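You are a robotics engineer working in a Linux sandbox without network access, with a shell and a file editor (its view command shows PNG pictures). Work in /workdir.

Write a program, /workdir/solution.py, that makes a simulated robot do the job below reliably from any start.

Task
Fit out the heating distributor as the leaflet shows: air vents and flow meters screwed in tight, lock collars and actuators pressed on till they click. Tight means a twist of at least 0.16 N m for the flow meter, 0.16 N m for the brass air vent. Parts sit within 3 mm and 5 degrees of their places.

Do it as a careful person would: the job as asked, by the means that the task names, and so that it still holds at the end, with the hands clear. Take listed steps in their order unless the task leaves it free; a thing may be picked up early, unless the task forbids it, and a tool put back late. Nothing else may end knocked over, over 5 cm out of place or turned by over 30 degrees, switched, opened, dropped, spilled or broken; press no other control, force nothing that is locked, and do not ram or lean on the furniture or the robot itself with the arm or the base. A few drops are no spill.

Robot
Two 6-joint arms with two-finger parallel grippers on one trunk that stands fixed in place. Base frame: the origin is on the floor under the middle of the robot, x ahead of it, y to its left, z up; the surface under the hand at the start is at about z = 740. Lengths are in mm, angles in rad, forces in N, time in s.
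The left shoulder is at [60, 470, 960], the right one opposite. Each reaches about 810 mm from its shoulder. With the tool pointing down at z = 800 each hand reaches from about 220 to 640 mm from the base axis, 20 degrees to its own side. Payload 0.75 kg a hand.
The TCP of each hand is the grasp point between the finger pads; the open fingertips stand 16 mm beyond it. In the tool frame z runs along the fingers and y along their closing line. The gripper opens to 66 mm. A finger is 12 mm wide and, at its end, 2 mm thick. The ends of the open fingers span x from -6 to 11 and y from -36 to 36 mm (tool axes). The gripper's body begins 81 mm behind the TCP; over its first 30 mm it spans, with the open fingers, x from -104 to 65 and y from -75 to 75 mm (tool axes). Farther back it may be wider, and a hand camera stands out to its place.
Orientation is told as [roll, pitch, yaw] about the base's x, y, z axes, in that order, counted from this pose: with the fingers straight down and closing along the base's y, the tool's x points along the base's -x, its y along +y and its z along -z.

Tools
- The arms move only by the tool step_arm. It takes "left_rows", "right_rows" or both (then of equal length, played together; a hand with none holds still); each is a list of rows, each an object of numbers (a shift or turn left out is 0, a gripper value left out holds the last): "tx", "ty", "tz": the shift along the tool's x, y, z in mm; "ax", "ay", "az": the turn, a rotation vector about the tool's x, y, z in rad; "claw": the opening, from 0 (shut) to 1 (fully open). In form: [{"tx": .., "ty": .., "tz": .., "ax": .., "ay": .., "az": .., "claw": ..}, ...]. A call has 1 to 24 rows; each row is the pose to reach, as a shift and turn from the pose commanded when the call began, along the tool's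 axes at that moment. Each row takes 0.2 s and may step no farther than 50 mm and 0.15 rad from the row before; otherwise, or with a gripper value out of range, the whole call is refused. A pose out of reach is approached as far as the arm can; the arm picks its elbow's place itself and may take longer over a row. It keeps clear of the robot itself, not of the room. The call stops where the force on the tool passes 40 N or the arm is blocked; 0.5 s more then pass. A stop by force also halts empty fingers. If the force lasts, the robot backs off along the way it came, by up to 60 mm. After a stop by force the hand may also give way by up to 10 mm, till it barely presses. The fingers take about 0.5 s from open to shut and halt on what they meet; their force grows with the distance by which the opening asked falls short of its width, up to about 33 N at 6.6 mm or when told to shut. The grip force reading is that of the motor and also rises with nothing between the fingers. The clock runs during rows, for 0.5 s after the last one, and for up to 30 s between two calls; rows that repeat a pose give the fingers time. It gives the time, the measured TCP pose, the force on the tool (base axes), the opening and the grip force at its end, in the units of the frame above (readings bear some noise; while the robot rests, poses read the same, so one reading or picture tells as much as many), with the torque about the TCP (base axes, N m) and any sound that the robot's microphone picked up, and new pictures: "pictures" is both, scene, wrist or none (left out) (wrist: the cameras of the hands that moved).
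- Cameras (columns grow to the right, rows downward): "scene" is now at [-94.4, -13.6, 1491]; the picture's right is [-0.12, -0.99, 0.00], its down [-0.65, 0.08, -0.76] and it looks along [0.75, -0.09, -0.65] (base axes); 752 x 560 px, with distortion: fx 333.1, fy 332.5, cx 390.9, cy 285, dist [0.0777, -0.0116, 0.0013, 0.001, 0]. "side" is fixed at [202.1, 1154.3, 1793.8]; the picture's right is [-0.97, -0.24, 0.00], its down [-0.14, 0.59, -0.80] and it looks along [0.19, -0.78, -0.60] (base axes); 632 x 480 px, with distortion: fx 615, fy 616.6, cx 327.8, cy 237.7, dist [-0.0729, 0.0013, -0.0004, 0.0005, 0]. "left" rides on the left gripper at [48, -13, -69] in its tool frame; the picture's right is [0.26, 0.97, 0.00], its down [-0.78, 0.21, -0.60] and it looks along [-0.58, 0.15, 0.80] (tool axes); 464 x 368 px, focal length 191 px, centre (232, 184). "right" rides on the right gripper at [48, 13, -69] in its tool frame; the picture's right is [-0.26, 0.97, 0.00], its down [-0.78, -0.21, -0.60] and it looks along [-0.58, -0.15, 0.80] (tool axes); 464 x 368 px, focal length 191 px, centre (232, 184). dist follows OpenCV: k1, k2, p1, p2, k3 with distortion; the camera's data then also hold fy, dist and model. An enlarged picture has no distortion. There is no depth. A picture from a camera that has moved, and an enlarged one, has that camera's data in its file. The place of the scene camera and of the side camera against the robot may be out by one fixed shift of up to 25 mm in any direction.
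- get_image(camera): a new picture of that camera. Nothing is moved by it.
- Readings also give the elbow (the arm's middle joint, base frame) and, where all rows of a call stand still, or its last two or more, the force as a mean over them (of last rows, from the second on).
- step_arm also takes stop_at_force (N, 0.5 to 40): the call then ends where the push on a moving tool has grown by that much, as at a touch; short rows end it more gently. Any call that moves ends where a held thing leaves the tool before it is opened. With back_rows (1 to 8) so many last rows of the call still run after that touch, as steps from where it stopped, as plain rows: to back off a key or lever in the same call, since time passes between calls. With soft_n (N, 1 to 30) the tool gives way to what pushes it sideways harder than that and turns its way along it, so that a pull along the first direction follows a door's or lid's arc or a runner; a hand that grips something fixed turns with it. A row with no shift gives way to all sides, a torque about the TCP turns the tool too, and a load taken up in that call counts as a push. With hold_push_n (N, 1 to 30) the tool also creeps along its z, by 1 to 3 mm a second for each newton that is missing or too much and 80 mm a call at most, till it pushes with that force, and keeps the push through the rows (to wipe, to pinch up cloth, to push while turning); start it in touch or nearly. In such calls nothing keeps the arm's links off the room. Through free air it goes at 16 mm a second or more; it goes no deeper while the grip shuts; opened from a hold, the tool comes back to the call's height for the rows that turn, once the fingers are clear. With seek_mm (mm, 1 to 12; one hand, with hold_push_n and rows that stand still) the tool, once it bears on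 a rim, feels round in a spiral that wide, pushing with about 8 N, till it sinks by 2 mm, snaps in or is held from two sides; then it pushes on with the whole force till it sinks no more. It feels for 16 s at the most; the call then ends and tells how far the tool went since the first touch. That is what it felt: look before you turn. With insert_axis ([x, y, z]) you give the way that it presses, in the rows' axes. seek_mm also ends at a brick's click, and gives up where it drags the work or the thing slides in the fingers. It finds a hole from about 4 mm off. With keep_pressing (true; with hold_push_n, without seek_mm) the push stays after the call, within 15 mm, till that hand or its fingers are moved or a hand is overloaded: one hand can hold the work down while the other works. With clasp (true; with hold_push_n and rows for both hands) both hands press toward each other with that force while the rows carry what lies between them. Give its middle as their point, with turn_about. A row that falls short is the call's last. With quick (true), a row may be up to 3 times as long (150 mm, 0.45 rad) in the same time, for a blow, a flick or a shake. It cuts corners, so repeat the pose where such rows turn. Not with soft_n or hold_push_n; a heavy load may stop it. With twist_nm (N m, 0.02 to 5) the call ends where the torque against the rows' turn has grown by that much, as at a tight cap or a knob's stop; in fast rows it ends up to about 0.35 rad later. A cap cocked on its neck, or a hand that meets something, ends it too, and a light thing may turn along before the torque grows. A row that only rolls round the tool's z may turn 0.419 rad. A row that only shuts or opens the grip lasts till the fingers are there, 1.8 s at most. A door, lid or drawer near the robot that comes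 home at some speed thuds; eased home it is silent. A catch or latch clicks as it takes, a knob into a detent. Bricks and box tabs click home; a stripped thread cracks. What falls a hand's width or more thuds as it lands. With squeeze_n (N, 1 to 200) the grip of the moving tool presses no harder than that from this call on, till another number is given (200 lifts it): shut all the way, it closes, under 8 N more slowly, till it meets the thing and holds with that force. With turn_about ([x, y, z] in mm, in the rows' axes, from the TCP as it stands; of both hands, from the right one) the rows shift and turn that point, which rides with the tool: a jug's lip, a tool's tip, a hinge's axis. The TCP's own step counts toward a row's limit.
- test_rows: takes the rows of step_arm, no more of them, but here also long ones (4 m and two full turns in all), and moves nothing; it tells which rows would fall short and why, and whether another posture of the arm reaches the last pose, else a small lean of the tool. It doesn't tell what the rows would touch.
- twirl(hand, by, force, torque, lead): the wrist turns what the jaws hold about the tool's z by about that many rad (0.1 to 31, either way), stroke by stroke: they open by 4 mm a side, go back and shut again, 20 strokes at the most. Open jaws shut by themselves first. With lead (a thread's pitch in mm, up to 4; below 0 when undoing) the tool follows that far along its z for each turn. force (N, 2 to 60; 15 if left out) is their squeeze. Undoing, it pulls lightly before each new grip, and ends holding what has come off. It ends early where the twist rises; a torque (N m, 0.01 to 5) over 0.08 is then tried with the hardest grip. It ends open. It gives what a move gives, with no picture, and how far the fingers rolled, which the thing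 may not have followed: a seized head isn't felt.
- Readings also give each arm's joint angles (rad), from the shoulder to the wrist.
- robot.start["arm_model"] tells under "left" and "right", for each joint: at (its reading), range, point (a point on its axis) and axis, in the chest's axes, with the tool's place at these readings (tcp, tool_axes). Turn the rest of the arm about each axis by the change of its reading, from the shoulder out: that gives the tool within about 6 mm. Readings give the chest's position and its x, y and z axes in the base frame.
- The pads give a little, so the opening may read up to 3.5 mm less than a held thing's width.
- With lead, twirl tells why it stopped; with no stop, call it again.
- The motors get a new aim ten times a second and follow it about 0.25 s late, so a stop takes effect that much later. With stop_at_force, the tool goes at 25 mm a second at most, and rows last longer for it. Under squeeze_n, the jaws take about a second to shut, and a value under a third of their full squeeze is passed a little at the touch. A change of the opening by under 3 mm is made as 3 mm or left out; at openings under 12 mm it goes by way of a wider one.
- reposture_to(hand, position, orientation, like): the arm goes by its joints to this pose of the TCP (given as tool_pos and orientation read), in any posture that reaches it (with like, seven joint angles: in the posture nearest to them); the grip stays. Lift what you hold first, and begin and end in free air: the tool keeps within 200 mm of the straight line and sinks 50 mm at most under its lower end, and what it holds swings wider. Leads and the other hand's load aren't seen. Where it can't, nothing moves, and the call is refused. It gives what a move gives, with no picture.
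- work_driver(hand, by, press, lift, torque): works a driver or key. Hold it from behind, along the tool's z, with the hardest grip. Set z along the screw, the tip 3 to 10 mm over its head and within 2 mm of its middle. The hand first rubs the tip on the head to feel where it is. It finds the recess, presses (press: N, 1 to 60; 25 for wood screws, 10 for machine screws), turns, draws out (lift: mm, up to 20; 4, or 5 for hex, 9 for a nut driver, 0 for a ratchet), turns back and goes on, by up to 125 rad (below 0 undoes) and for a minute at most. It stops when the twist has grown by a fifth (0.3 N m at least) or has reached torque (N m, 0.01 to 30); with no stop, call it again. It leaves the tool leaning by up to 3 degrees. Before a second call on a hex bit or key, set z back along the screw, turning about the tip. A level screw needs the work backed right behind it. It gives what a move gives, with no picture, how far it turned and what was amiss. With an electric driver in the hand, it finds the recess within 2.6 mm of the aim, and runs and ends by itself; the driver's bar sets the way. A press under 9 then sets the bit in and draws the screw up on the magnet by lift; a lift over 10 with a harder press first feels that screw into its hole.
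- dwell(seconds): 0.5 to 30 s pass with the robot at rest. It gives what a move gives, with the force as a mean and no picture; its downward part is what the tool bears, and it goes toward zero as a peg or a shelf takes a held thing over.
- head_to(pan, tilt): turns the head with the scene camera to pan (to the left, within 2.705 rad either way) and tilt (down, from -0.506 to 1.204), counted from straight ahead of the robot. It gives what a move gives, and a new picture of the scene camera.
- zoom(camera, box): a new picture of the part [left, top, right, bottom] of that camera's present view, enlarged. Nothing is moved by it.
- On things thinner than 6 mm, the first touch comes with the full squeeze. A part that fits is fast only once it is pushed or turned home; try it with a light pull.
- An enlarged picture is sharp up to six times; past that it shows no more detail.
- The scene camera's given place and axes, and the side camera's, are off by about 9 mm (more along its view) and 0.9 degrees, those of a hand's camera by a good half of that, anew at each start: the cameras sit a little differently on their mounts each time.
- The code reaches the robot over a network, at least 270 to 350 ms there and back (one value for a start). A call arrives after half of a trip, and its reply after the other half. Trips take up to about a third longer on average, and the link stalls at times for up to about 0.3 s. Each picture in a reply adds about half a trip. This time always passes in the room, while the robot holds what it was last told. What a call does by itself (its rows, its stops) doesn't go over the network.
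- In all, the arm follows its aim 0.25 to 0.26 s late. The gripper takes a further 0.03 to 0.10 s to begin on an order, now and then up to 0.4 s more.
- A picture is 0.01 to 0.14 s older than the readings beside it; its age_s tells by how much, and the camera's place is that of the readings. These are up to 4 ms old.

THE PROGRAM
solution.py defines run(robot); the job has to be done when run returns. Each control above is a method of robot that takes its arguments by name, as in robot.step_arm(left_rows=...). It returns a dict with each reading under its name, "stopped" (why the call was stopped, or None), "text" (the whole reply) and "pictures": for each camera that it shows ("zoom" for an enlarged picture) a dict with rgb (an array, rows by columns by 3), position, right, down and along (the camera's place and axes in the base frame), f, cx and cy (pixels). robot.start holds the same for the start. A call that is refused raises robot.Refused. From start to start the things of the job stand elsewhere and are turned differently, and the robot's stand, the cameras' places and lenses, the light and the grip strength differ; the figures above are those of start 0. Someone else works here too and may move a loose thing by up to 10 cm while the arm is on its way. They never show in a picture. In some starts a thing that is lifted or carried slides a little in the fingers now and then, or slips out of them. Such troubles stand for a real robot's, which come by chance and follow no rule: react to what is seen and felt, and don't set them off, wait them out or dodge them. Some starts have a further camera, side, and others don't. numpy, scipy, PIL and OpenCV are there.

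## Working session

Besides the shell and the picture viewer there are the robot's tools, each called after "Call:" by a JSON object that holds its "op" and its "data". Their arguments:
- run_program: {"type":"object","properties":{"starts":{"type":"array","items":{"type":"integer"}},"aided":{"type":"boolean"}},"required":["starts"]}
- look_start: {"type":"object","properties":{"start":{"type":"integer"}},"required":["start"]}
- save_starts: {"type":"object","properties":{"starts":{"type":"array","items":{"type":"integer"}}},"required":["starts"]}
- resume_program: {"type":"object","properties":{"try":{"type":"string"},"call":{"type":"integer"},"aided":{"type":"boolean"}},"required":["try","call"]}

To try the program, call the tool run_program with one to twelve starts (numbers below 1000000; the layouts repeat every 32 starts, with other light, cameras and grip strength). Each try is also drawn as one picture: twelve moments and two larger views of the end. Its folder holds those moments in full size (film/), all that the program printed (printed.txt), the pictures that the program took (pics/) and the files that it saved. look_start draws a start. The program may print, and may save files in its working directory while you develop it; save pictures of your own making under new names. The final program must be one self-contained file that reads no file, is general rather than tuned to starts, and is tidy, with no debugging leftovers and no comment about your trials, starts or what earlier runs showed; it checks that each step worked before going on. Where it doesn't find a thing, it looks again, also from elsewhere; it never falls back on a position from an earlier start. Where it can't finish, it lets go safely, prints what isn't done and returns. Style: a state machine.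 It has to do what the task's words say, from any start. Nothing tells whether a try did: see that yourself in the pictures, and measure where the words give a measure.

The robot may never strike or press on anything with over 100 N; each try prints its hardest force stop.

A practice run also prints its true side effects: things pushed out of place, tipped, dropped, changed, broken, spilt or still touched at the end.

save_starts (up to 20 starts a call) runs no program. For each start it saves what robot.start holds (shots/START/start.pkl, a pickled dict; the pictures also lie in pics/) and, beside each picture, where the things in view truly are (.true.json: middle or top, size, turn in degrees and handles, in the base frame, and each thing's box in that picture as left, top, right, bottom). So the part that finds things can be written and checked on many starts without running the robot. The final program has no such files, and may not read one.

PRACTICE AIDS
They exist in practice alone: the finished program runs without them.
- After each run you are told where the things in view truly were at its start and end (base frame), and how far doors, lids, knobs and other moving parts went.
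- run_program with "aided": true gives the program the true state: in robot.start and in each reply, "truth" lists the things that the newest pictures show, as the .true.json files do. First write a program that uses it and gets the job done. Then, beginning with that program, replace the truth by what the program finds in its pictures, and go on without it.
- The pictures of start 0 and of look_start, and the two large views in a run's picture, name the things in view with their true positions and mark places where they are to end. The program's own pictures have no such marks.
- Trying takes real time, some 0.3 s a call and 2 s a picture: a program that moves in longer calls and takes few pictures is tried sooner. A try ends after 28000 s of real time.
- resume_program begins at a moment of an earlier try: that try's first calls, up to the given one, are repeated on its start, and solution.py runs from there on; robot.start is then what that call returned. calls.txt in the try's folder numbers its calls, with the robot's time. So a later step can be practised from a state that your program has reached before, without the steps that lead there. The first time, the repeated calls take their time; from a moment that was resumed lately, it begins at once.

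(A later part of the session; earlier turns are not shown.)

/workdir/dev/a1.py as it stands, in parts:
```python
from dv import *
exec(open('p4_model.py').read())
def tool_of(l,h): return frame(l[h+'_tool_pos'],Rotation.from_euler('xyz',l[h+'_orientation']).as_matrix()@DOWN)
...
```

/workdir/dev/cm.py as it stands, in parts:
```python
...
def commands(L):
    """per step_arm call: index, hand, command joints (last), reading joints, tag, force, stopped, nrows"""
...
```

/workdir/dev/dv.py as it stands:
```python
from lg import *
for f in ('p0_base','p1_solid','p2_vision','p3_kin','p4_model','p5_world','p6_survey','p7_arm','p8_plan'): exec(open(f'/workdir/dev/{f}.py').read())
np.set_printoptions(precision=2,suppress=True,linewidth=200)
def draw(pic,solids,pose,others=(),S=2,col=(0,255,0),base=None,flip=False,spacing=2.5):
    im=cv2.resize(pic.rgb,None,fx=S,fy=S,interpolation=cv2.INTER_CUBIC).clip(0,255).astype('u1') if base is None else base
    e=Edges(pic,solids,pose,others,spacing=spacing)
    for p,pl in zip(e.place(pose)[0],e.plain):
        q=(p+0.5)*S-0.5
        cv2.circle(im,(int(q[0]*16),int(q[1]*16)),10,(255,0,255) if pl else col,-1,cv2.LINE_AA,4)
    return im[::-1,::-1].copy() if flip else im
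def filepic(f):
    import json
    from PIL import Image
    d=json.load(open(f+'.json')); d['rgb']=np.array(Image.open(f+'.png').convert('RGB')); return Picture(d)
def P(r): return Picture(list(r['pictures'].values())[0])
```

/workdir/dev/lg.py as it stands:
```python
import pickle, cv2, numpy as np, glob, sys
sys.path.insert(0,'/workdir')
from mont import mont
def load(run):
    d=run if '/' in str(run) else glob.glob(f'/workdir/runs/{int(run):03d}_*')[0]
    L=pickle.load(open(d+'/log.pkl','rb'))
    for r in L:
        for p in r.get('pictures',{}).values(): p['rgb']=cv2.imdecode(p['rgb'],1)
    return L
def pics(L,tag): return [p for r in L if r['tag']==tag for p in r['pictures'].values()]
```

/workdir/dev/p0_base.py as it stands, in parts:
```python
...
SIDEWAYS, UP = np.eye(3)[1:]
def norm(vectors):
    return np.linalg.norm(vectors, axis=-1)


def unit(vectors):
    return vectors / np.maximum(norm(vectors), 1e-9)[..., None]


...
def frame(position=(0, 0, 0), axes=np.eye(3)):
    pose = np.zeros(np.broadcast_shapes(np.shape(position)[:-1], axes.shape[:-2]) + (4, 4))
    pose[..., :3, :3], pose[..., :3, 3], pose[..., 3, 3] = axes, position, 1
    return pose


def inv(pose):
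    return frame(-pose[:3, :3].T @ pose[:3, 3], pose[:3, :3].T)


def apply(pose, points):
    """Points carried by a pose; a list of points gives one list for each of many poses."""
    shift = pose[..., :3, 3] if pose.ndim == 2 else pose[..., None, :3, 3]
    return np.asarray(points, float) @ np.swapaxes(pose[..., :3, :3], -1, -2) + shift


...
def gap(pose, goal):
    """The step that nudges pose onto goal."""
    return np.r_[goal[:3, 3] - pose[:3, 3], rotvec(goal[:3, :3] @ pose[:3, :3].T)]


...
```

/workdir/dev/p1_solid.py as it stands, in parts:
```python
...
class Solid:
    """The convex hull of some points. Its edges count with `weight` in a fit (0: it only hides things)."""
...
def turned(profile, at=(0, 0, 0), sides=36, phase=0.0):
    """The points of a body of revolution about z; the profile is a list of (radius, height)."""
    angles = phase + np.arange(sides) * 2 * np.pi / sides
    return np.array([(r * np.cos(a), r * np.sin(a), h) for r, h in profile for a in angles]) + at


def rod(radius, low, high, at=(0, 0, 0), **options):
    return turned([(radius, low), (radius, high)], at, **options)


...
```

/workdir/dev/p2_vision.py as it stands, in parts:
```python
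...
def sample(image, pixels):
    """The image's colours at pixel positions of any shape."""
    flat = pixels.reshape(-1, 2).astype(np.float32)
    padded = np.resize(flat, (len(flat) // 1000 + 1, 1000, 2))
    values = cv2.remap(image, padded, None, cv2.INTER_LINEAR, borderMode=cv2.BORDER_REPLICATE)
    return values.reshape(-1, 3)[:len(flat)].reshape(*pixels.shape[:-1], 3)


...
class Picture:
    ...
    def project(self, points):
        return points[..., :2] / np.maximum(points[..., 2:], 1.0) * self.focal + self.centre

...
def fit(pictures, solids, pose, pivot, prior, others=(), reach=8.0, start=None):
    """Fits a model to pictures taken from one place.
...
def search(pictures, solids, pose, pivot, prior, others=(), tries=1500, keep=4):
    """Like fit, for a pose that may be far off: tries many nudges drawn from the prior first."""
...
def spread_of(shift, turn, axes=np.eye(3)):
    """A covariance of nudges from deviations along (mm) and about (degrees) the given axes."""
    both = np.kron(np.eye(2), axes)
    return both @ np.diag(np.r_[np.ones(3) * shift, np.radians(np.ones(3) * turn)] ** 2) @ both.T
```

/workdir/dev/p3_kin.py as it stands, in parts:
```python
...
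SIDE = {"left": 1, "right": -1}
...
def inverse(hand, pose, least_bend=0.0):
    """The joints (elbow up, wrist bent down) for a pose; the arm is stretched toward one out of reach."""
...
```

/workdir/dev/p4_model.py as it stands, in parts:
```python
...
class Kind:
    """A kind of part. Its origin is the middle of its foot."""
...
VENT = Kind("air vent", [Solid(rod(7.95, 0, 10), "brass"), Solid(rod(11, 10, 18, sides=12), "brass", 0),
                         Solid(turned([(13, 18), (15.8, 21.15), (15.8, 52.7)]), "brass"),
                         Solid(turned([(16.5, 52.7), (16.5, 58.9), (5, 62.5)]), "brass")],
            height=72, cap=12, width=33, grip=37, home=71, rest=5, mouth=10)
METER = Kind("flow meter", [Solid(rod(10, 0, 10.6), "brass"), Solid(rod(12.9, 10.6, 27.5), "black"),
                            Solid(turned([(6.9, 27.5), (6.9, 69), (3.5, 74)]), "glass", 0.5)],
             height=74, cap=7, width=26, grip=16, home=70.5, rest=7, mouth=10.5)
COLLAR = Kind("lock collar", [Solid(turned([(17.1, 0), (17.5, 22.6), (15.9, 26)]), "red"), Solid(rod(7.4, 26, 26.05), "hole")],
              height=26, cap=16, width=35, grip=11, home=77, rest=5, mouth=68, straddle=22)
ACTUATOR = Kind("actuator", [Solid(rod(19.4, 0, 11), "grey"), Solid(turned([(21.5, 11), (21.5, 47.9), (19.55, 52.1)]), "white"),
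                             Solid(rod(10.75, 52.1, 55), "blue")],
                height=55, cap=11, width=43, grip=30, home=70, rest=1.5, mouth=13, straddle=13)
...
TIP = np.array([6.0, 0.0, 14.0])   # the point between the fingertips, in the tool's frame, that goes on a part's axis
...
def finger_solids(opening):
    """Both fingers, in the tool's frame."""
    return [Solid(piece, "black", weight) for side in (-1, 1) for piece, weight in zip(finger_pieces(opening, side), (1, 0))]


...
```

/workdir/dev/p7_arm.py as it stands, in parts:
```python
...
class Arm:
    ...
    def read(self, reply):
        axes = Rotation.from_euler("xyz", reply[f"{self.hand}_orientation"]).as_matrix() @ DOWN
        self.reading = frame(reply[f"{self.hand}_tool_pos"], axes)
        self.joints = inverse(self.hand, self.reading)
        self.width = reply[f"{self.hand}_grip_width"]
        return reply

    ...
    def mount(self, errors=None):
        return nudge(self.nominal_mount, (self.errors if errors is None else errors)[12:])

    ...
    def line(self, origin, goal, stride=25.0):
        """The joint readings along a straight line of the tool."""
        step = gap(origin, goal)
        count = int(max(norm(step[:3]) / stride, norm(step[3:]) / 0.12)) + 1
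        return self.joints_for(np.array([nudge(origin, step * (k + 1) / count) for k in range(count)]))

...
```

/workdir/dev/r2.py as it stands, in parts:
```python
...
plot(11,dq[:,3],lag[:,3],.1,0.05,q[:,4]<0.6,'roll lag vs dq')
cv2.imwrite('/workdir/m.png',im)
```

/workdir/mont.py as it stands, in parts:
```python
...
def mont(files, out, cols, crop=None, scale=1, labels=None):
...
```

Call:
{"op": "run_program", "data": {"starts": [0], "aided": true}}

```text
start 0: the program ran to its end; ended at 315 s after 282 calls; force stops 0; side effects: none; picture: runs/016_start0/film.png
truly, at the start (base frame, mm): brass air vent middle [624.0, 274.0, 787.0], turned -83.0 degrees; brass air vent middle [632.0, 204.0, 787.0], turned -83.0 degrees; flow meter middle [553.0, 291.0, 788.0], turned -83.0 degrees; flow meter middle [560.0, 231.0, 788.0], turned -83.0 degrees; flow meter middle [567.0, 171.0, 788.0], turned -83.0 degrees; red lock collar middle [491.0, -183.0, 753.0], turned -96.0 degrees; red lock collar middle [489.0, -335.0, 753.0], turned -123.0 degrees; red lock collar middle [386.0, -388.0, 753.0], turned -74.0 degrees; white valve actuator middle [551.0, -188.0, 767.0], turned -98.0 degrees; white valve actuator middle [545.0, -253.0, 767.0], turned -82.0 degrees; white valve actuator middle [583.0, -370.0, 767.0], turned -69.0 degrees
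truly, at the end (base frame, mm): brass air vent middle [624.0, 274.0, 787.0], turned -83.0 degrees; brass air vent middle [632.0, 204.0, 787.0], turned -83.0 degrees; flow meter middle [553.0, 291.0, 788.0], turned -83.0 degrees; flow meter middle [560.0, 231.0, 788.0], turned -83.0 degrees; flow meter middle [567.0, 171.0, 788.0], turned -83.0 degrees; red lock collar middle [491.0, -183.0, 753.0], turned -96.0 degrees; red lock collar middle [489.0, -335.0, 753.0], turned -123.0 degrees; red lock collar middle [386.0, -388.0, 753.0], turned -74.0 degrees; white valve actuator middle [551.0, -188.0, 767.0], turned -98.0 degrees; white valve actuator middle [545.0, -253.0, 767.0], turned -82.0 degrees; white valve actuator middle [583.0, -370.0, 767.0], turned -69.0 degrees; leaflet middle [816.0, -91.0, 873.0], turned -101.0 degrees
```

```bash
cd /workdir/dev && export OMP_NUM_THREADS=1 OPENBLAS_NUM_THREADS=1; cat > r4.py <<'E'
from dv import *
D=pickle.load(open('/workdir/runs/016_start0/x1.pkl','rb'))
im=np.full((900,1200,3),255,'u1')
poss=sorted({d[0] for d in D},reverse=True)
for a,pos in enumerate(poss):
    E=[d for d in D if d[0]==pos]; A=E[0][4]; c0,r0=E[2][2],E[2][3]
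    print(pos,inverse('right',r0),'lag',gap(c0,r0)[:3]@A, 'rep',[ (gap(r0,d[3])[:3]@A).round(1) for d in E[:2]])
    for b,(tag,ax,S) in enumerate((('t',1,12),('r',0,12),('z',2,4))):
        x0,y0=400*b+200,300*a+150
        cv2.line(im,(x0-190,y0),(x0+190,y0),(200,200,200)); cv2.line(im,(x0,y0-140),(x0,y0+140),(200,200,200)); cv2.putText(im,tag+str(pos),(x0-190,y0-130),0,0.45,(0,0,0))
        G=[d for d in E if d[1]==tag]; k0=[k for k,d in enumerate(E) if d is G[0]][0]-1; cc,rr=E[k0][2],E[k0][3]
        c=np.array([gap(cc,d[2])[:3]@A for d in [E[k0]]+G]); r=np.array([gap(rr,d[3])[:3]@A for d in [E[k0]]+G])
        for m,col in enumerate(((0,0,255),(0,160,0),(255,0,0))):
            p=np.c_[x0+c[:,ax]*S,y0-r[:,m]*S].astype(np.int32); cv2.polylines(im,[p],False,col,1,cv2.LINE_AA)
            for q in p: cv2.circle(im,tuple(map(int,q)),2,col,-1)
cv2.imwrite('/workdir/m.png',im)
E
python3 r4.py
```

```text
(600, -65, 1000) [ 0.59 -0.57  0.54  0.24  0.98 -0.38] lag [  0.68  -1.86 -35.63] rep [array([ 0. ,  0. , -0.4]), array([-0.1,  0.1, -0.2])]
(520, -150, 980) [ 0.61 -0.99  1.19 -0.    0.86  0.01] lag [-0.77 -0.43 -4.95] rep [array([0. , 0. , 0.8]), array([-0.1,  0.1,  0.4])]
(450, -330, 930) [ 0.35 -1.33  1.83 -0.03  0.68  0.08] lag [-1.78 -0.56 -0.75] rep [array([0.2, 0.2, 0.5]), array([-0.1,  0.1,  0.2])]
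```

View /workdir/m.png

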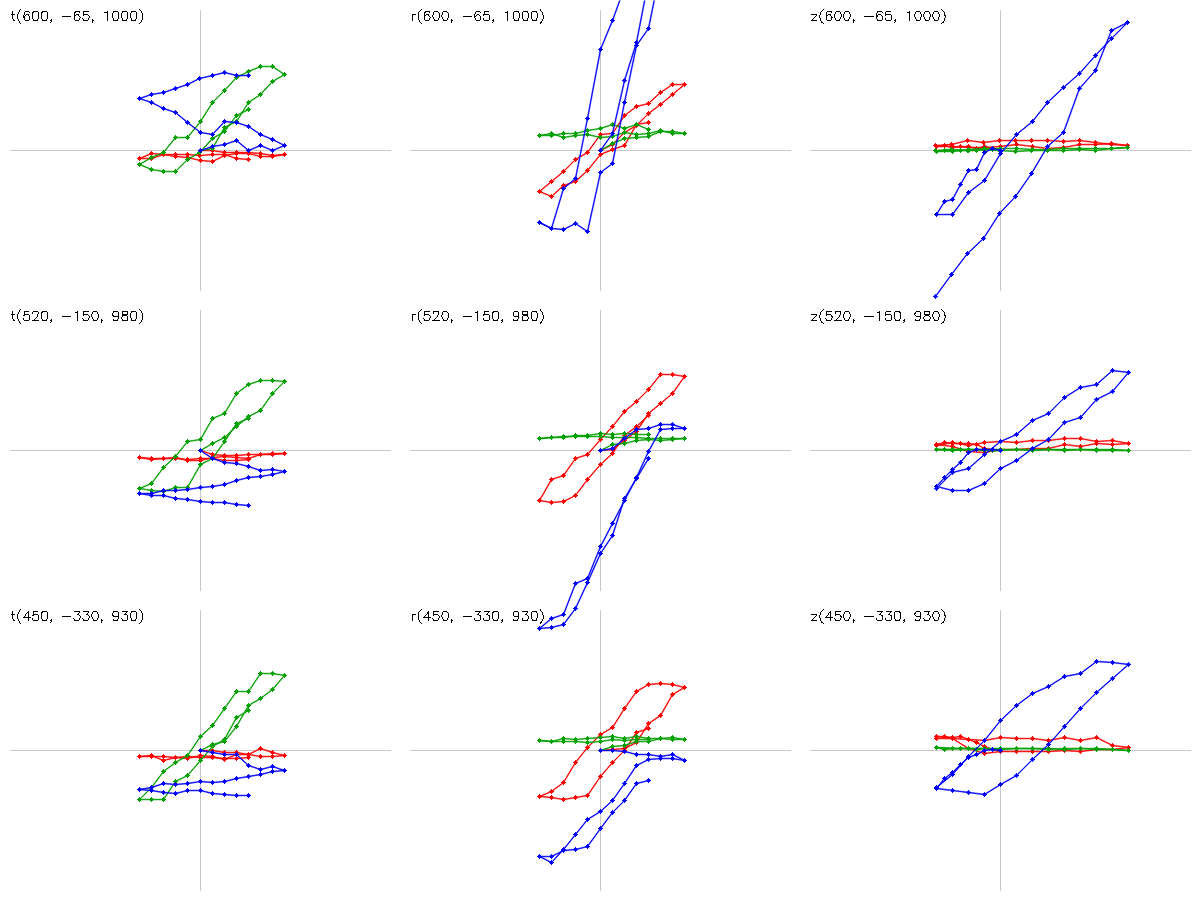

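```bash
cd /workdir/dev && export OMP_NUM_THREADS=1 OPENBLAS_NUM_THREADS=1; grep -E "hold|entered|move " /workdir/runs/015_start0/trace.txt | sed 's/  */ /g; s/ yaw.*//' | sed -n 1,36p | cut -c1-140
```

```text
[31] move air vent [623.5 286.7 751. ] l t0.50 h-5±0 m8.9 -> [500.7 57.4 811. ] 6.0
[42] hold 0.44 w 31.3 tip [ 0.1 0.2 36.8] tilt [ 0.2 -0.5] TRUE d[ 1.9 0.9 -2. ] tilt 1
[45] hold 0.32 w 31.3 tip [ 0.2 0.2 36.7] tilt [-0.4 0.2] TRUE d[ 0.3 0.6 -2.2] tilt 0
[49] hold 0.38 w 31.3 tip [ 0.1 0.2 36.8] tilt [ 0.5 -0.1] TRUE d[ 0.5 0.2 -2.3] tilt 1
[56] hold 0.35 w 31.3 tip [ 0.1 0.2 36.9] tilt [0.1 0.3] TRUE d[ 1.2 0.1 -1. ] tilt 0
[56] entered True [ 0.8 -1. 1. ] depth 0.0 F[-0.2 -0.7 3.8] Tz 0.04
[62] move air vent [500.7 57.4 811. ] r t0.60 h50±0 m8.8 -> [ 602.1 -118.5 816. ] 8.5
[74] hold 0.29 w 31.7 tip [ 0.7 0. 38.7] tilt [-0.2 -0.5] TRUE d[ 1. -0.2 -0.2] tilt 0
[77] hold 0.32 w 31.7 tip [ 0.7 0.1 38.8] tilt [-0.3 0.5] TRUE d[ 0.4 0.9 -1.8] tilt 1
[81] hold 0.29 w 31.7 tip [ 0.8 0. 38.7] tilt [-0.1 -0. ] TRUE d[ 0.6 0.5 -0.1] tilt 0
[87] hold 0.27 w 31.7 tip [ 0.9 -0. 38.8] tilt [ 0.1 -0.3] TRUE d[ 0.2 0.1 -1.3] tilt 0
[87] entered True [-0.2 -0.4 1.3] depth 0.0 F[-3.1 -2.2 5.4] Tz 0.11
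[180] move air vent [632.1 217.2 751. ] l t0.90 h-85±0 m7.7 -> [ 502.1 -119.3 816. ] 5.0
[192] hold 0.37 w 31.7 tip [-0.4 0.2 38.2] tilt [ 0.6 -0.5] TRUE d[-0.4 -1.1 -0.3] tilt 1
[196] hold 0.37 w 31.7 tip [-0.1 0.2 38.1] tilt [-0.5 1.3] TRUE d[ 1.2 0.6 -2.3] tilt 1
[200] hold 0.31 w 31.7 tip [-0.1 0.2 38.2] tilt [ 0.2 -0.3] TRUE d[ 1. -0.8 -1.6] tilt 1
[206] hold 0.30 w 31.7 tip [ 0.2 0.2 38.2] tilt [-0.3 0.1] TRUE d[ 0.2 -0.4 -1.6] tilt 0
[206] entered True [-0.2 0.1 1.6] depth 0.0 F[-11.7 21.2 6.2] Tz -0.11
[295] move flow meter [560.2 243.4 751. ] l t0.70 h10±0 m6.6 -> [501.6 -52.6 817.5] 6.7
[306] hold 0.41 w 24.5 tip [-1. -0.2 16.8] tilt [-4.6 -1.9] TRUE d[-3.9 -0.3 -0. ] tilt 0
[309] hold 0.33 w 24.5 tip [-0.9 -0. 16.9] tilt [ 0.7 -0. ] TRUE d[ 0.4 -0.4 -1. ] tilt 5
[313] hold 0.30 w 24.5 tip [-0.6 0. 16.7] tilt [ 0.6 -0.5] TRUE d[ 0.8 -0.3 0. ] tilt 5
[319] hold 0.36 w 24.5 tip [-0.1 -0. 16.4] tilt [-0.3 0.1] TRUE d[-0.2 -0.1 0. ] tilt 0
[319] entered True [0.2 0.1 0.5] depth 0.0 F[-7. 12.9 -1. ] Tz -0.12
[442] move flow meter [567.4 183.8 751. ] l t0.50 h-55±0 m8.2 -> [501.2 2.4 817.5] 7.8
[453] hold 0.37 w 24.5 tip [-0.4 -0. 14.7] tilt [-1.8 1.9] TRUE d[-2.1 0.1 0.2] tilt 1
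[456] hold 0.40 w 24.5 tip [-0.5 -0.1 14.9] tilt [-2.4 -0.2] TRUE d[-0.9 0.2 0.1] tilt 2
[460] hold 0.34 w 24.5 tip [-0.1 0. 14.3] tilt [0.1 0.2] TRUE d[ 1.2 -0.1 -1.3] tilt 4
[466] hold 0.26 w 24.5 tip [-0.3 -0.1 15.1] tilt [ 0.6 -0.4] TRUE d[-0.8 -0.1 1.2] tilt 0
[466] entered True [ 0.8 0.1 -0.7] depth 0.0 F[ 5.1 -7.3 12.7] Tz 0.04
[554] move flow meter [552.7 303.8 751. ] l t0.50 h15±0 m8.0 -> [500.7 57.4 817.5] 8.1
[565] hold 0.47 w 24.5 tip [ 1.2 -0. 17.5] tilt [-2.9 -1.8] TRUE d[-1.3 0. 1. ] tilt 1
[568] hold 0.43 w 24.5 tip [ 0.9 -0.1 17.8] tilt [-1.2 -0.4] TRUE d[-0.5 -0.2 0.2] tilt 3
[572] hold 0.34 w 24.5 tip [ 1.3 0. 17.5] tilt [-0. 0.2] TRUE d[ 0.3 1. -0.6] tilt 4
[578] hold 0.30 w 24.5 tip [ 1.1 0. 17.8] tilt [-0.7 0. ] TRUE d[-0.7 0.1 0.6] tilt 0
[578] entered True [ 0.7 -0.1 -0.1] depth 0.0 F[-6.3 9.5 2.3] Tz -0.03
```

```bash
cd /workdir/dev && export OMP_NUM_THREADS=1 OPENBLAS_NUM_THREADS=1; cat > h1.py <<'E'
from dv import *
L=load(sys.argv[1]); kind=eval(sys.argv[2]); ims=[]
idx=[int(a) for a in sys.argv[3:]]
for i in idx:
    r=L[i]; pic=P(r); mount=inv(r['mount'])
    # the hold after this picture = that of the next picture record with a hold
    nxt=[x for x in L[i+1:i+12] if x.get('hold') is not None]
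    hold=nxt[0]['hold'] if nxt else r['hold']
    im=draw(pic,kind.solids,mount@inv(hold),[(finger_solids(r['width']),mount)],S=1.5,flip=True,spacing=6); ims.append(im)
mont(ims,'/workdir/m.png',2,labels=[str(i) for i in idx])
E
python3 h1.py /workdir/runs/015_start0 METER 306 313 453 572
```

```text
(no output)
```

View /workdir/m.png

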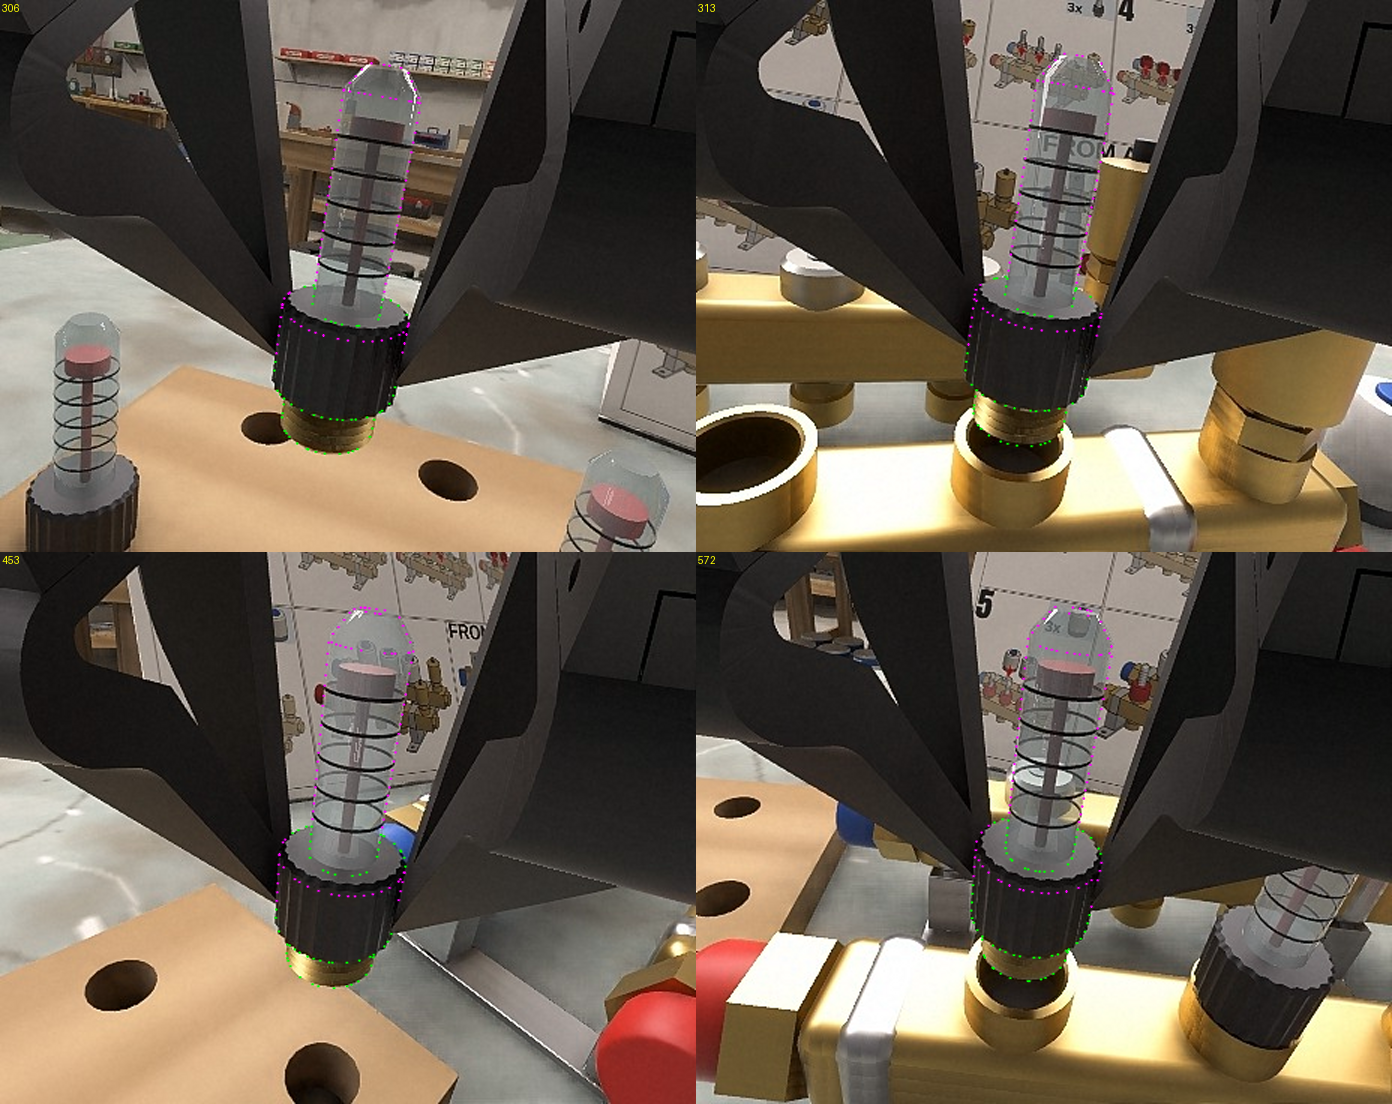

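```bash
cd /workdir/dev && export OMP_NUM_THREADS=1 OPENBLAS_NUM_THREADS=1; cat > h2.py <<'E'
from dv import *
L=load('/workdir/runs/015_start0'); ims=[]
for top in (29.0,):
  low=[Solid(rod(10,0,10.6),'brass'),Solid(rod(12.9,10.6,top),'black'),Solid(turned([(6.9,top),(6.9,69),(3.5,74)]),'glass',0.3)]
  for i in (306,319,453,466,565,578):
    r=L[i]; pic=P(r); cam=r['cam']; mount=inv(r['mount'])
    pose=mount@inv(r['hold']); W=cam@pose; tip=apply(W,UP*16); W=frame(tip-UP*16); pose=inv(cam)@W
    f=fit([pic],low,pose,apply(pose,UP*16),spread_of(2,0.1),[(finger_solids(r['width']),mount)],reach=10)
    eye=inv(f.pose)[:3,3]; d=unit(eye*(1,1,0)); side=np.cross(UP,d)
    zs=np.arange(-3,80,0.1); xs=np.arange(-16,16,0.1)
    # profile of radius as seen from the front
    R=np.where(zs<10.6,10,np.where(zs<top+0.8,12.9,6.95))
    X,Z=np.meshgrid(xs,zs[::-1]); RR=R[::-1,None]
    pts=X[...,None]*side+np.sqrt(np.maximum(RR**2-X**2,0))[...,None]*d+Z[...,None]*UP
    im=sample(pic.rgb,pic.project(apply(f.pose,pts))).clip(0,255).astype('u1').copy()
    g=im[:,140:180].astype(float).mean((1,2))[::-1]; g=cv2.GaussianBlur(g[None],(0,0),2)[0]
    from scipy.signal import find_peaks
    print(i,'%.2f'%f.score,(f.pose-pose)[:3,3],zs[find_peaks(-g,prominence=25)[0]])
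    for z in range(0,80,5): cv2.line(im,(0,int((80-z)*10)),(25,int((80-z)*10)),(0,255,0)); cv2.putText(im,str(z),(25,int((80-z)*10)),0,0.4,(0,255,0))
    ims.append(cv2.resize(im,None,fx=0.75,fy=1))
mont(ims,'/workdir/m.png',6)
E
python3 h2.py
```

```text
306 0.29 [-0.82 -2.16  1.83] [28.8 37.4 40.8 43.6 49.7 55.9 62.  71.7]
319 0.37 [ 0.12  0.09 -0.48] [28.3 36.6 42.6 48.6 54.6 60.6 70.7]
453 0.32 [ 0.09 -1.45  2.5 ] [29.  37.7 43.9 50.1 56.3 62.4]
466 0.29 [ 0.09 -0.08 -0.53] [28.6 36.4 42.3 48.4 54.3 60.4 67.1 75.3]
565 0.33 [-0.24 -0.22  0.71] [28.7 36.9 43.  49.  53.9 55.1 61.2 71.4 77. ]
578 0.28 [-0.03 -0.32  0.41] [29.1 36.9 43.  49.  55.1 61.1 74.1 77.5]
```

View /workdir/m.png

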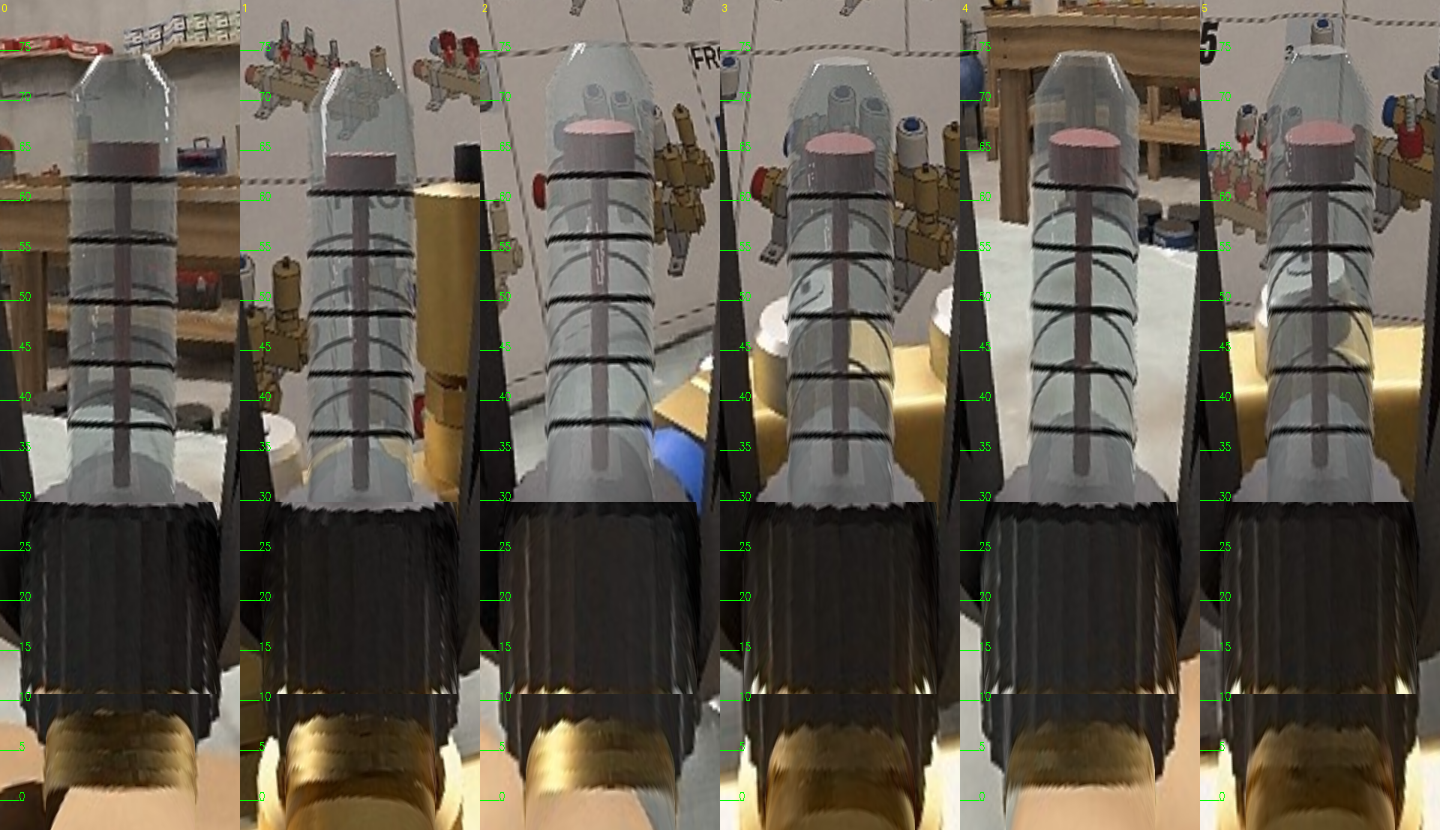

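```bash
cd /workdir/dev && export OMP_NUM_THREADS=1 OPENBLAS_NUM_THREADS=1; cat > h3.py <<'E'
from dv import *
L=load('/workdir/runs/015_start0'); ims=[]
def model(z0=37,top=29.8,wr=0.5,rr=7.05,R=12.9):
    return [Solid(turned([(9,0),(10,1),(10,11)]),'brass'),Solid(rod(R,11,top),'black'),Solid(rod(R-0.3,top,top+0.05),'grey',0),Solid(turned([(6.9,top),(6.9,69),(3.5,74)]),'glass',0.5)]+[Solid(rod(rr,z-0.3,z+0.3,sides=24),'black',wr) for z in z0+6*np.arange(5)]
for kw in (dict(),dict(z0=36.5,top=29.4),dict(z0=37.3),dict(R=12.7)):
  S=model(**kw); print(kw); o=[]
  for i in (306,309,313,319,453,456,460,466,565,568,572,578):
    r=L[i]; pic=P(r); cam=r['cam']; mount=inv(r['mount'])
    prior=spread_of((2,0.4,2),(0.6,3,0.01),mount[:3,:3])
    f=search([pic],S,mount@inv(r['hold']),apply(mount,TIP),prior,[(finger_solids(r['width']),mount)])
    W=cam@f.pose; t=[t for t in r['truth'] if 'meter' in t['name']]; t=min(t,key=lambda t:norm(np.array(t['centre'])-apply(W,UP*37)))
    h=apply(inv(f.pose)@mount,TIP)
    o.append('%d s%.2f %.1f/%d tip%.1f,%.1f'%(i,f.score,np.degrees(np.arccos(W[2,2])),t['tilt'],h[0],h[2]))
  print(' | '.join(o))
E
python3 h3.py
```

```text
{}
306 s0.50 2.7/0 tip0.5,16.2 | 309 s0.48 2.7/5 tip0.7,16.3 | 313 s0.42 2.8/5 tip0.7,16.4 | 319 s0.46 0.2/0 tip0.4,16.8 | 453 s0.48 0.9/1 tip0.5,14.2 | 456 s0.48 0.4/2 tip0.6,14.2 | 460 s0.45 2.7/4 tip0.6,14.2 | 466 s0.42 0.7/0 tip0.4,14.5 | 565 s0.53 1.9/1 tip2.0,17.0 | 568 s0.49 1.1/3 tip2.0,17.0 | 572 s0.48 2.9/4 tip2.0,17.3 | 578 s0.44 0.1/0 tip1.4,17.8
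{'z0': 36.5, 'top': 29.4}
306 s0.46 2.2/0 tip1.1,15.7 | 309 s0.44 3.0/5 tip1.3,15.7 | 313 s0.41 3.0/5 tip1.3,15.8 | 319 s0.47 0.8/0 tip0.9,16.4 | 453 s0.46 0.2/1 tip0.9,13.8 | 456 s0.49 0.8/2 tip0.9,13.8 | 460 s0.45 3.7/4 tip1.0,13.9 | 466 s0.44 0.4/0 tip0.6,14.3 | 565 s0.52 1.2/1 tip2.1,16.8 | 568 s0.48 1.8/3 tip2.3,16.7 | 572 s0.47 3.4/4 tip2.3,16.8 | 578 s0.42 1.0/0 tip1.6,17.6
{'z0': 37.3}
306 s0.50 2.7/0 tip0.0,16.6 | 309 s0.50 2.9/5 tip0.2,16.7 | 313 s0.45 2.7/5 tip0.3,16.7 | 319 s0.48 0.3/0 tip0.1,17.1 | 453 s0.48 0.9/1 tip0.1,14.6 | 456 s0.51 0.4/2 tip0.3,14.6 | 460 s0.47 2.9/4 tip0.3,14.7 | 466 s0.43 1.1/0 tip0.2,14.7 | 565 s0.51 1.7/1 tip1.6,17.5 | 568 s0.50 1.0/3 tip1.7,17.4 | 572 s0.49 2.9/4 tip1.7,17.7 | 578 s0.45 0.8/0 tip1.4,17.7
{'R': 12.7}
306 s0.46 3.2/0 tip0.7,16.1 | 309 s0.44 2.3/5 tip1.0,16.1 | 313 s0.41 2.5/5 tip1.0,16.3 | 319 s0.46 0.4/0 tip0.6,16.7 | 453 s0.47 1.0/1 tip0.7,14.1 | 456 s0.47 0.5/2 tip0.9,14.0 | 460 s0.43 2.9/4 tip0.9,14.1 | 466 s0.42 0.2/0 tip0.5,14.8 | 565 s0.49 1.8/1 tip2.2,16.9 | 568 s0.47 1.1/3 tip2.3,16.9 | 572 s0.46 3.3/4 tip2.4,17.3 | 578 s0.44 0.5/0 tip1.6,17.8
```

```bash
cd /workdir/dev && export OMP_NUM_THREADS=1 OPENBLAS_NUM_THREADS=1; python3 - <<'E'
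import re
s=open('p4_model.py').read()
a=s.index('METER = Kind('); b=s.index('COLLAR = Kind(')
s=s[:a]+'''METER = Kind("flow meter", [Solid(turned([(9, 0), (10, 1), (10, 11)]), "brass"), Solid(rod(12.9, 11, 29.8), "black"),
                            Solid(rod(12.6, 29.8, 29.85), "grey", 0), Solid(turned([(6.9, 29.8), (6.9, 69), (3.5, 74)]), "glass", 0.5),
                            *(Solid(rod(7.05, z, z + 0.6, sides=24), "black", 0.5) for z in range(37, 62, 6))],
             height=74, cap=7, width=26, grip=17, home=70.5, rest=7, mouth=10.5)
'''+s[b:]
open('p4_model.py','w').write(s)
E
grep -E "hold|entered|move " /workdir/runs/015_start0/trace.txt | sed 's/  */ /g; s/ yaw.*//' | sed -n 37,75p | cut -c1-140
cat > h1.py <<'E'
from dv import *
L=load(sys.argv[1]); ims=[]; labs=[]
for a in sys.argv[2:]:
    kind={'v':VENT,'m':METER,'c':COLLAR,'a':ACTUATOR}[a[0]]; i=int(a[1:])
    r=L[i]; pic=P(r); mount=inv(r['mount']); oth=[(finger_solids(r['width']),mount)]
    f=search([pic],kind.solids,mount@inv(r['hold']),apply(mount,TIP),spread_of((2,0.4,2),(0.6,2,0.01),mount[:3,:3]),oth)
    ims.append(draw(pic,kind.solids,f.pose,oth,S=1.1,flip=True,spacing=7)); labs.append('%s %.2f'%(a,f.score))
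mont(ims,'/workdir/m.png',3,labels=labs)
E
python3 h1.py /workdir/runs/015_start0 v42 v200 c677 c684 a998 a1006
```

```text
[666] move lock collar [ 491.7 -321.5 740. ] r t0.50 h60±0 m8.5 -> [501.6 -52.6 822. ] 8.6
[677] hold 0.61 w 33.8 tip [-0.1 -0.3 9.5] tilt [-0.5 -0.2] TRUE d[-1.1 1.4 0.6] tilt 1
[680] hold 0.59 w 33.8 tip [ 0. -0.3 9.4] tilt [-0.3 0.5] TRUE d[0.9 0.9 0.3] tilt 1
[684] hold 0.59 w 33.8 tip [ 0. -0.3 9.4] tilt [0.2 0.1] TRUE d[1.4 1.2 0.9] tilt 0
[694] hold 0.42 w 33.8 tip [ 0. -0.3 9.5] tilt [-0.2 -0.3] TRUE d[1.2 0.9 0.6] tilt 0
[694] entered True [-0.2 0.1 20.4] depth 22.75 F[-0.6 -0.4 5.4] Tz 0.04
[710] move lock collar [ 389.8 -375.5 740. ] r t0.50 h65±0 m8.3 -> [501.2 2.4 822. ] 8.4
[721] hold 0.58 w 33.1 tip [ 1.2 -0.3 10.5] tilt [-0.8 -0.2] TRUE d[-1.6 3. 1.7] tilt 1
[725] hold 0.63 w 32.8 tip [ 1.3 -0.3 12.4] tilt [0.2 1.1] TRUE d[ 1.6 1.1 -0.5] tilt 1
[729] hold 0.60 w 32.8 tip [ 1.3 -0.3 12.4] tilt [-0. 0.1] TRUE d[ 0.7 1.3 -0.3] tilt 0
[739] hold 0.61 w 32.8 tip [ 2. -0.3 11.8] tilt [1.3 1.3] TRUE d[2.3 2. 3.1] tilt 2
[742] hold 0.61 w 32.8 tip [ 2. -0.3 11.9] tilt [-0.4 -0.5] TRUE d[1.8 1.6 0.9] tilt 1
[746] hold 0.61 w 32.8 tip [ 2. -0.3 11.9] tilt [-0.2 0.1] TRUE d[1. 1.3 0.7] tilt 0
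[756] hold 0.57 w 32.8 tip [ 4.1 -0.3 14.1] tilt [0.6 0.3] TRUE d[1.2 1.3 1.3] tilt 1
[759] hold 0.62 w 32.8 tip [ 4. -0.3 14.1] tilt [ 0. -0.3] TRUE d[ 1.7 0.5 -0.4] tilt 1
[763] hold 0.59 w 32.8 tip [ 4. -0.4 14.1] tilt [ 0.2 -0.3] TRUE d[ 1.7 1.1 -0.6] tilt 1
[773] hold 0.46 w 32.8 tip [ 8. -0.1 7.7] tilt [-0.6 1.3] TRUE d[ 1.4 1.1 -0.3] tilt 1
[773] entered True [-1.4 -2.1 15.3] depth 19.5 F[-5.6 -4.1 13.4] Tz -0.2
[789] move lock collar [ 492.9 -170.7 740. ] r t0.60 h60±0 m7.2 -> [500.7 57.4 822. ] 7.4
[800] hold 0.47 w 33.8 tip [ 1. -0.3 12.1] tilt [0. 0.3] TRUE d[0.2 2.3 1. ] tilt 0
[803] hold 0.56 w 33.1 tip [ 0.8 -0.3 12.1] tilt [-1.3 0.5] TRUE d[ 1.4 1.5 -0.5] tilt 1
[807] hold 0.59 w 33.1 tip [ 0.8 -0.3 12.2] tilt [0. 0.5] TRUE d[1.3 1.9 0.6] tilt 0
[817] hold 0.59 w 33.1 tip [ 1.9 -0.2 11.3] tilt [0.7 2.1] TRUE d[ 0.9 1.7 -2.5] tilt 2
[820] hold 0.54 w 33.1 tip [ 1.9 -0.3 11.3] tilt [0.4 0.2] TRUE d[ 1.4 2.1 -0.7] tilt 1
[824] hold 0.54 w 33.1 tip [ 1.9 -0.3 11.3] tilt [0.1 0.1] TRUE d[1.2 1.5 0.4] tilt 0
[834] hold 0.52 w 32.8 tip [ 4.5 -0.3 8.8] tilt [ 0.4 -0.1] TRUE d[ 1.3 1.5 -0.4] tilt 1
[837] hold 0.55 w 32.8 tip [ 4.4 -0.4 8.8] tilt [0.3 0.4] TRUE d[ 1.2 2.2 -0.7] tilt 1
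[841] hold 0.53 w 32.8 tip [ 4.4 -0.4 8.8] tilt [-0.1 -0. ] TRUE d[ 0.8 2.2 -0.6] tilt 0
[851] hold 0.50 w 33.1 tip [ 6.1 -0.4 6.7] tilt [-1.3 -2.3] TRUE d[-0. 1.1 -1.6] tilt 3
[851] entered True [ 1. 0.9 36.6] depth 22.75 F[ -9.9 -11.4 24.6] Tz 0.08
[871] move actuator [ 586.3 -355.5 740. ] r t0.50 h40±0 m8.7 -> [ 300. -100. 740.] 6.0
[882] hold 0.58 w 41.8 tip [ 0.1 -0. 28.3] tilt [-0.6 0.2] TRUE d[-1.5 0.3 0.9] tilt 0
[885] hold 0.47 w 41.8 tip [-0.1 0. 29.5] tilt [-0.9 1.1] TRUE d[-1. 1.9 -0.1] tilt 1
[889] hold 0.41 w 41.8 tip [-0.1 -0. 29.5] tilt [-0.3 -0.1] TRUE d[0.2 1.3 1.4] tilt 1
[894] hold 0.47 w 41.8 tip [-0.1 -0. 29.5] tilt [0.1 0. ] TRUE d[0.3 1.8 1.7] tilt 0
[894] entered True [-0.3 0.1 -1.7] depth 0.0 F[-4.9 -4.8 3.2] Tz 0.08
[900] move actuator [300. -98.2 740. ] l t0.60 h-45±0 m8.5 -> [600.7 58.2 811.5] 8.6
[912] hold 0.60 w 41.8 tip [ 0.5 0.1 30.8] tilt [ 0.2 -0.9] TRUE d[ 0.3 -0.6 3.5] tilt 1
[915] hold 0.62 w 41.8 tip [ 0.4 0.1 30.9] tilt [-0.2 0.9] TRUE d[-0.6 0.5 0.8] tilt 1
```

View /workdir/m.png

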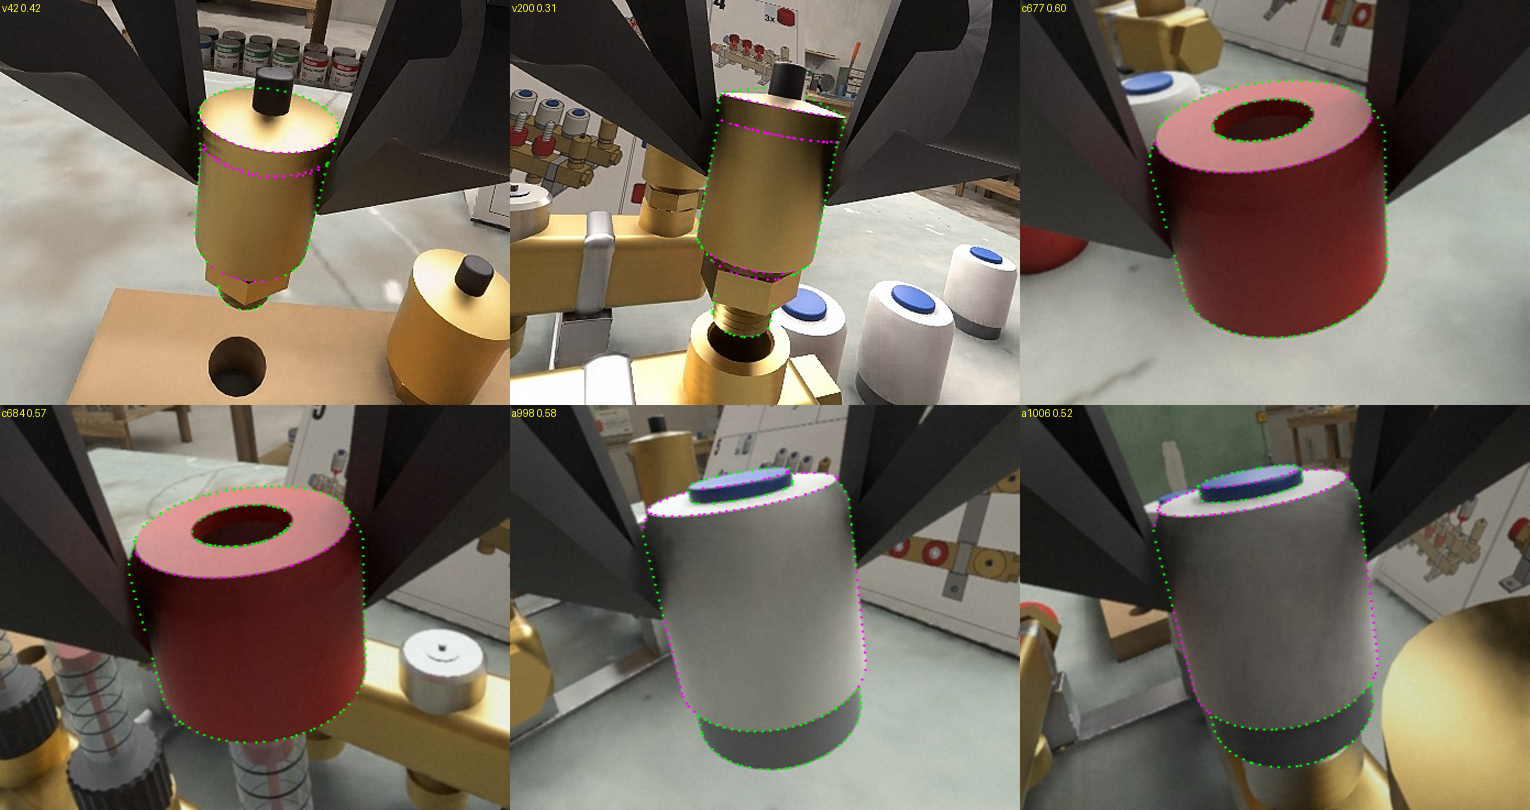

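```bash
cd /workdir/dev && export OMP_NUM_THREADS=1 OPENBLAS_NUM_THREADS=1; cat > r5.py <<'E'
from cm import *
L=pickle.load(open(sys.argv[1]+'/log.pkl','rb')); C=commands(L)
for h in SIDE:
    D=[c for c in C if c[1]==h]
    for k,(i,_,c,q,tag,F,st,n,R) in enumerate(D):
        if st and k+3<len(D):
            e=lambda d:(d[3][1]+d[3][2]/2-d[2][1]-d[2][2]/2)*1e3
            print(h[0],i,tag,'e%.1f'%q[2],'lag before %.0f'%e(D[k-1]),'| then lag',[round(e(d)) for d in D[k+1:k+4]],'dz',[round(d[8][2,3]-D[k-1][8][2,3],1) for d in D[k:k+4]],'dxy',[round(float(norm((d[8]-R)[:2,3])),1) for d in D[k+1:k+2]], st[30:40])
E
python3 r5.py /workdir/runs/015_start0 | sed 's/np.float64//g'
```

```text
l 425 screw e0.8 lag before 14 | then lag [-1, -13, -13] dz [(1.7), (10.5), (17.9), (5.5)] dxy [5.6] the torque
l 435 screw e0.7 lag before -12 | then lag [-14, 37, 13] dz [(0.9), (1.6), (72.8), (223.7)] dxy [1.2] the torque
l 542 screw e1.1 lag before -16 | then lag [-11, -11, -14] dz [(3.4), (2.7), (2.6), (1.3)] dxy [1.6] the torque
l 547 screw e1.1 lag before -11 | then lag [-13, 36, 12] dz [(2.8), (2.5), (75.8), (223.9)] dxy [1.0] the torque
l 654 screw e1.1 lag before -12 | then lag [-13, -11, -14] dz [(1.2), (-0.7), (1.8), (1.9)] dxy [1.8] the torque
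l 659 screw e1.1 lag before -14 | then lag [-14, 37, 12] dz [(1.3), (1.0), (73.1), (222.3)] dxy [0.5] the torque
r 168 screw e0.9 lag before 16 | then lag [3, -12, -19] dz [(0.6), (8.5), (16.2), (5.2)] dxy [2.9]  the torqu
r 173 screw e0.7 lag before -18 | then lag [-10, 29, 27] dz [(0.0), (-0.1), (53.9), (203.8)] dxy [1.0]  the torqu
r 284 screw e1.2 lag before -19 | then lag [-14, -10, -10] dz [(3.3), (3.8), (-1.3), (-1.4)] dxy [2.9] : the torq
r 289 screw e1.2 lag before -9 | then lag [-10, 32, 25] dz [(0.6), (0.4), (54.1), (209.2)] dxy [1.6]  the torqu
r 737 put e0.9 lag before -52 | then lag [32, -17, -18] dz [(-0.6), (15.9), (50.4), (39.0)] dxy [1.2]  the force
r 754 put e0.9 lag before -57 | then lag [32, -20, -17] dz [(-2.5), (10.2), (53.5), (41.2)] dxy [1.6]  the force
r 815 put e0.6 lag before -64 | then lag [16, 18, 26] dz [(-1.0), (17.7), (39.0), (30.9)] dxy [0.6]  the force
r 832 put e0.6 lag before -68 | then lag [20, 20, 27] dz [(-2.3), (11.9), (39.5), (31.7)] dxy [1.6]  the force
```

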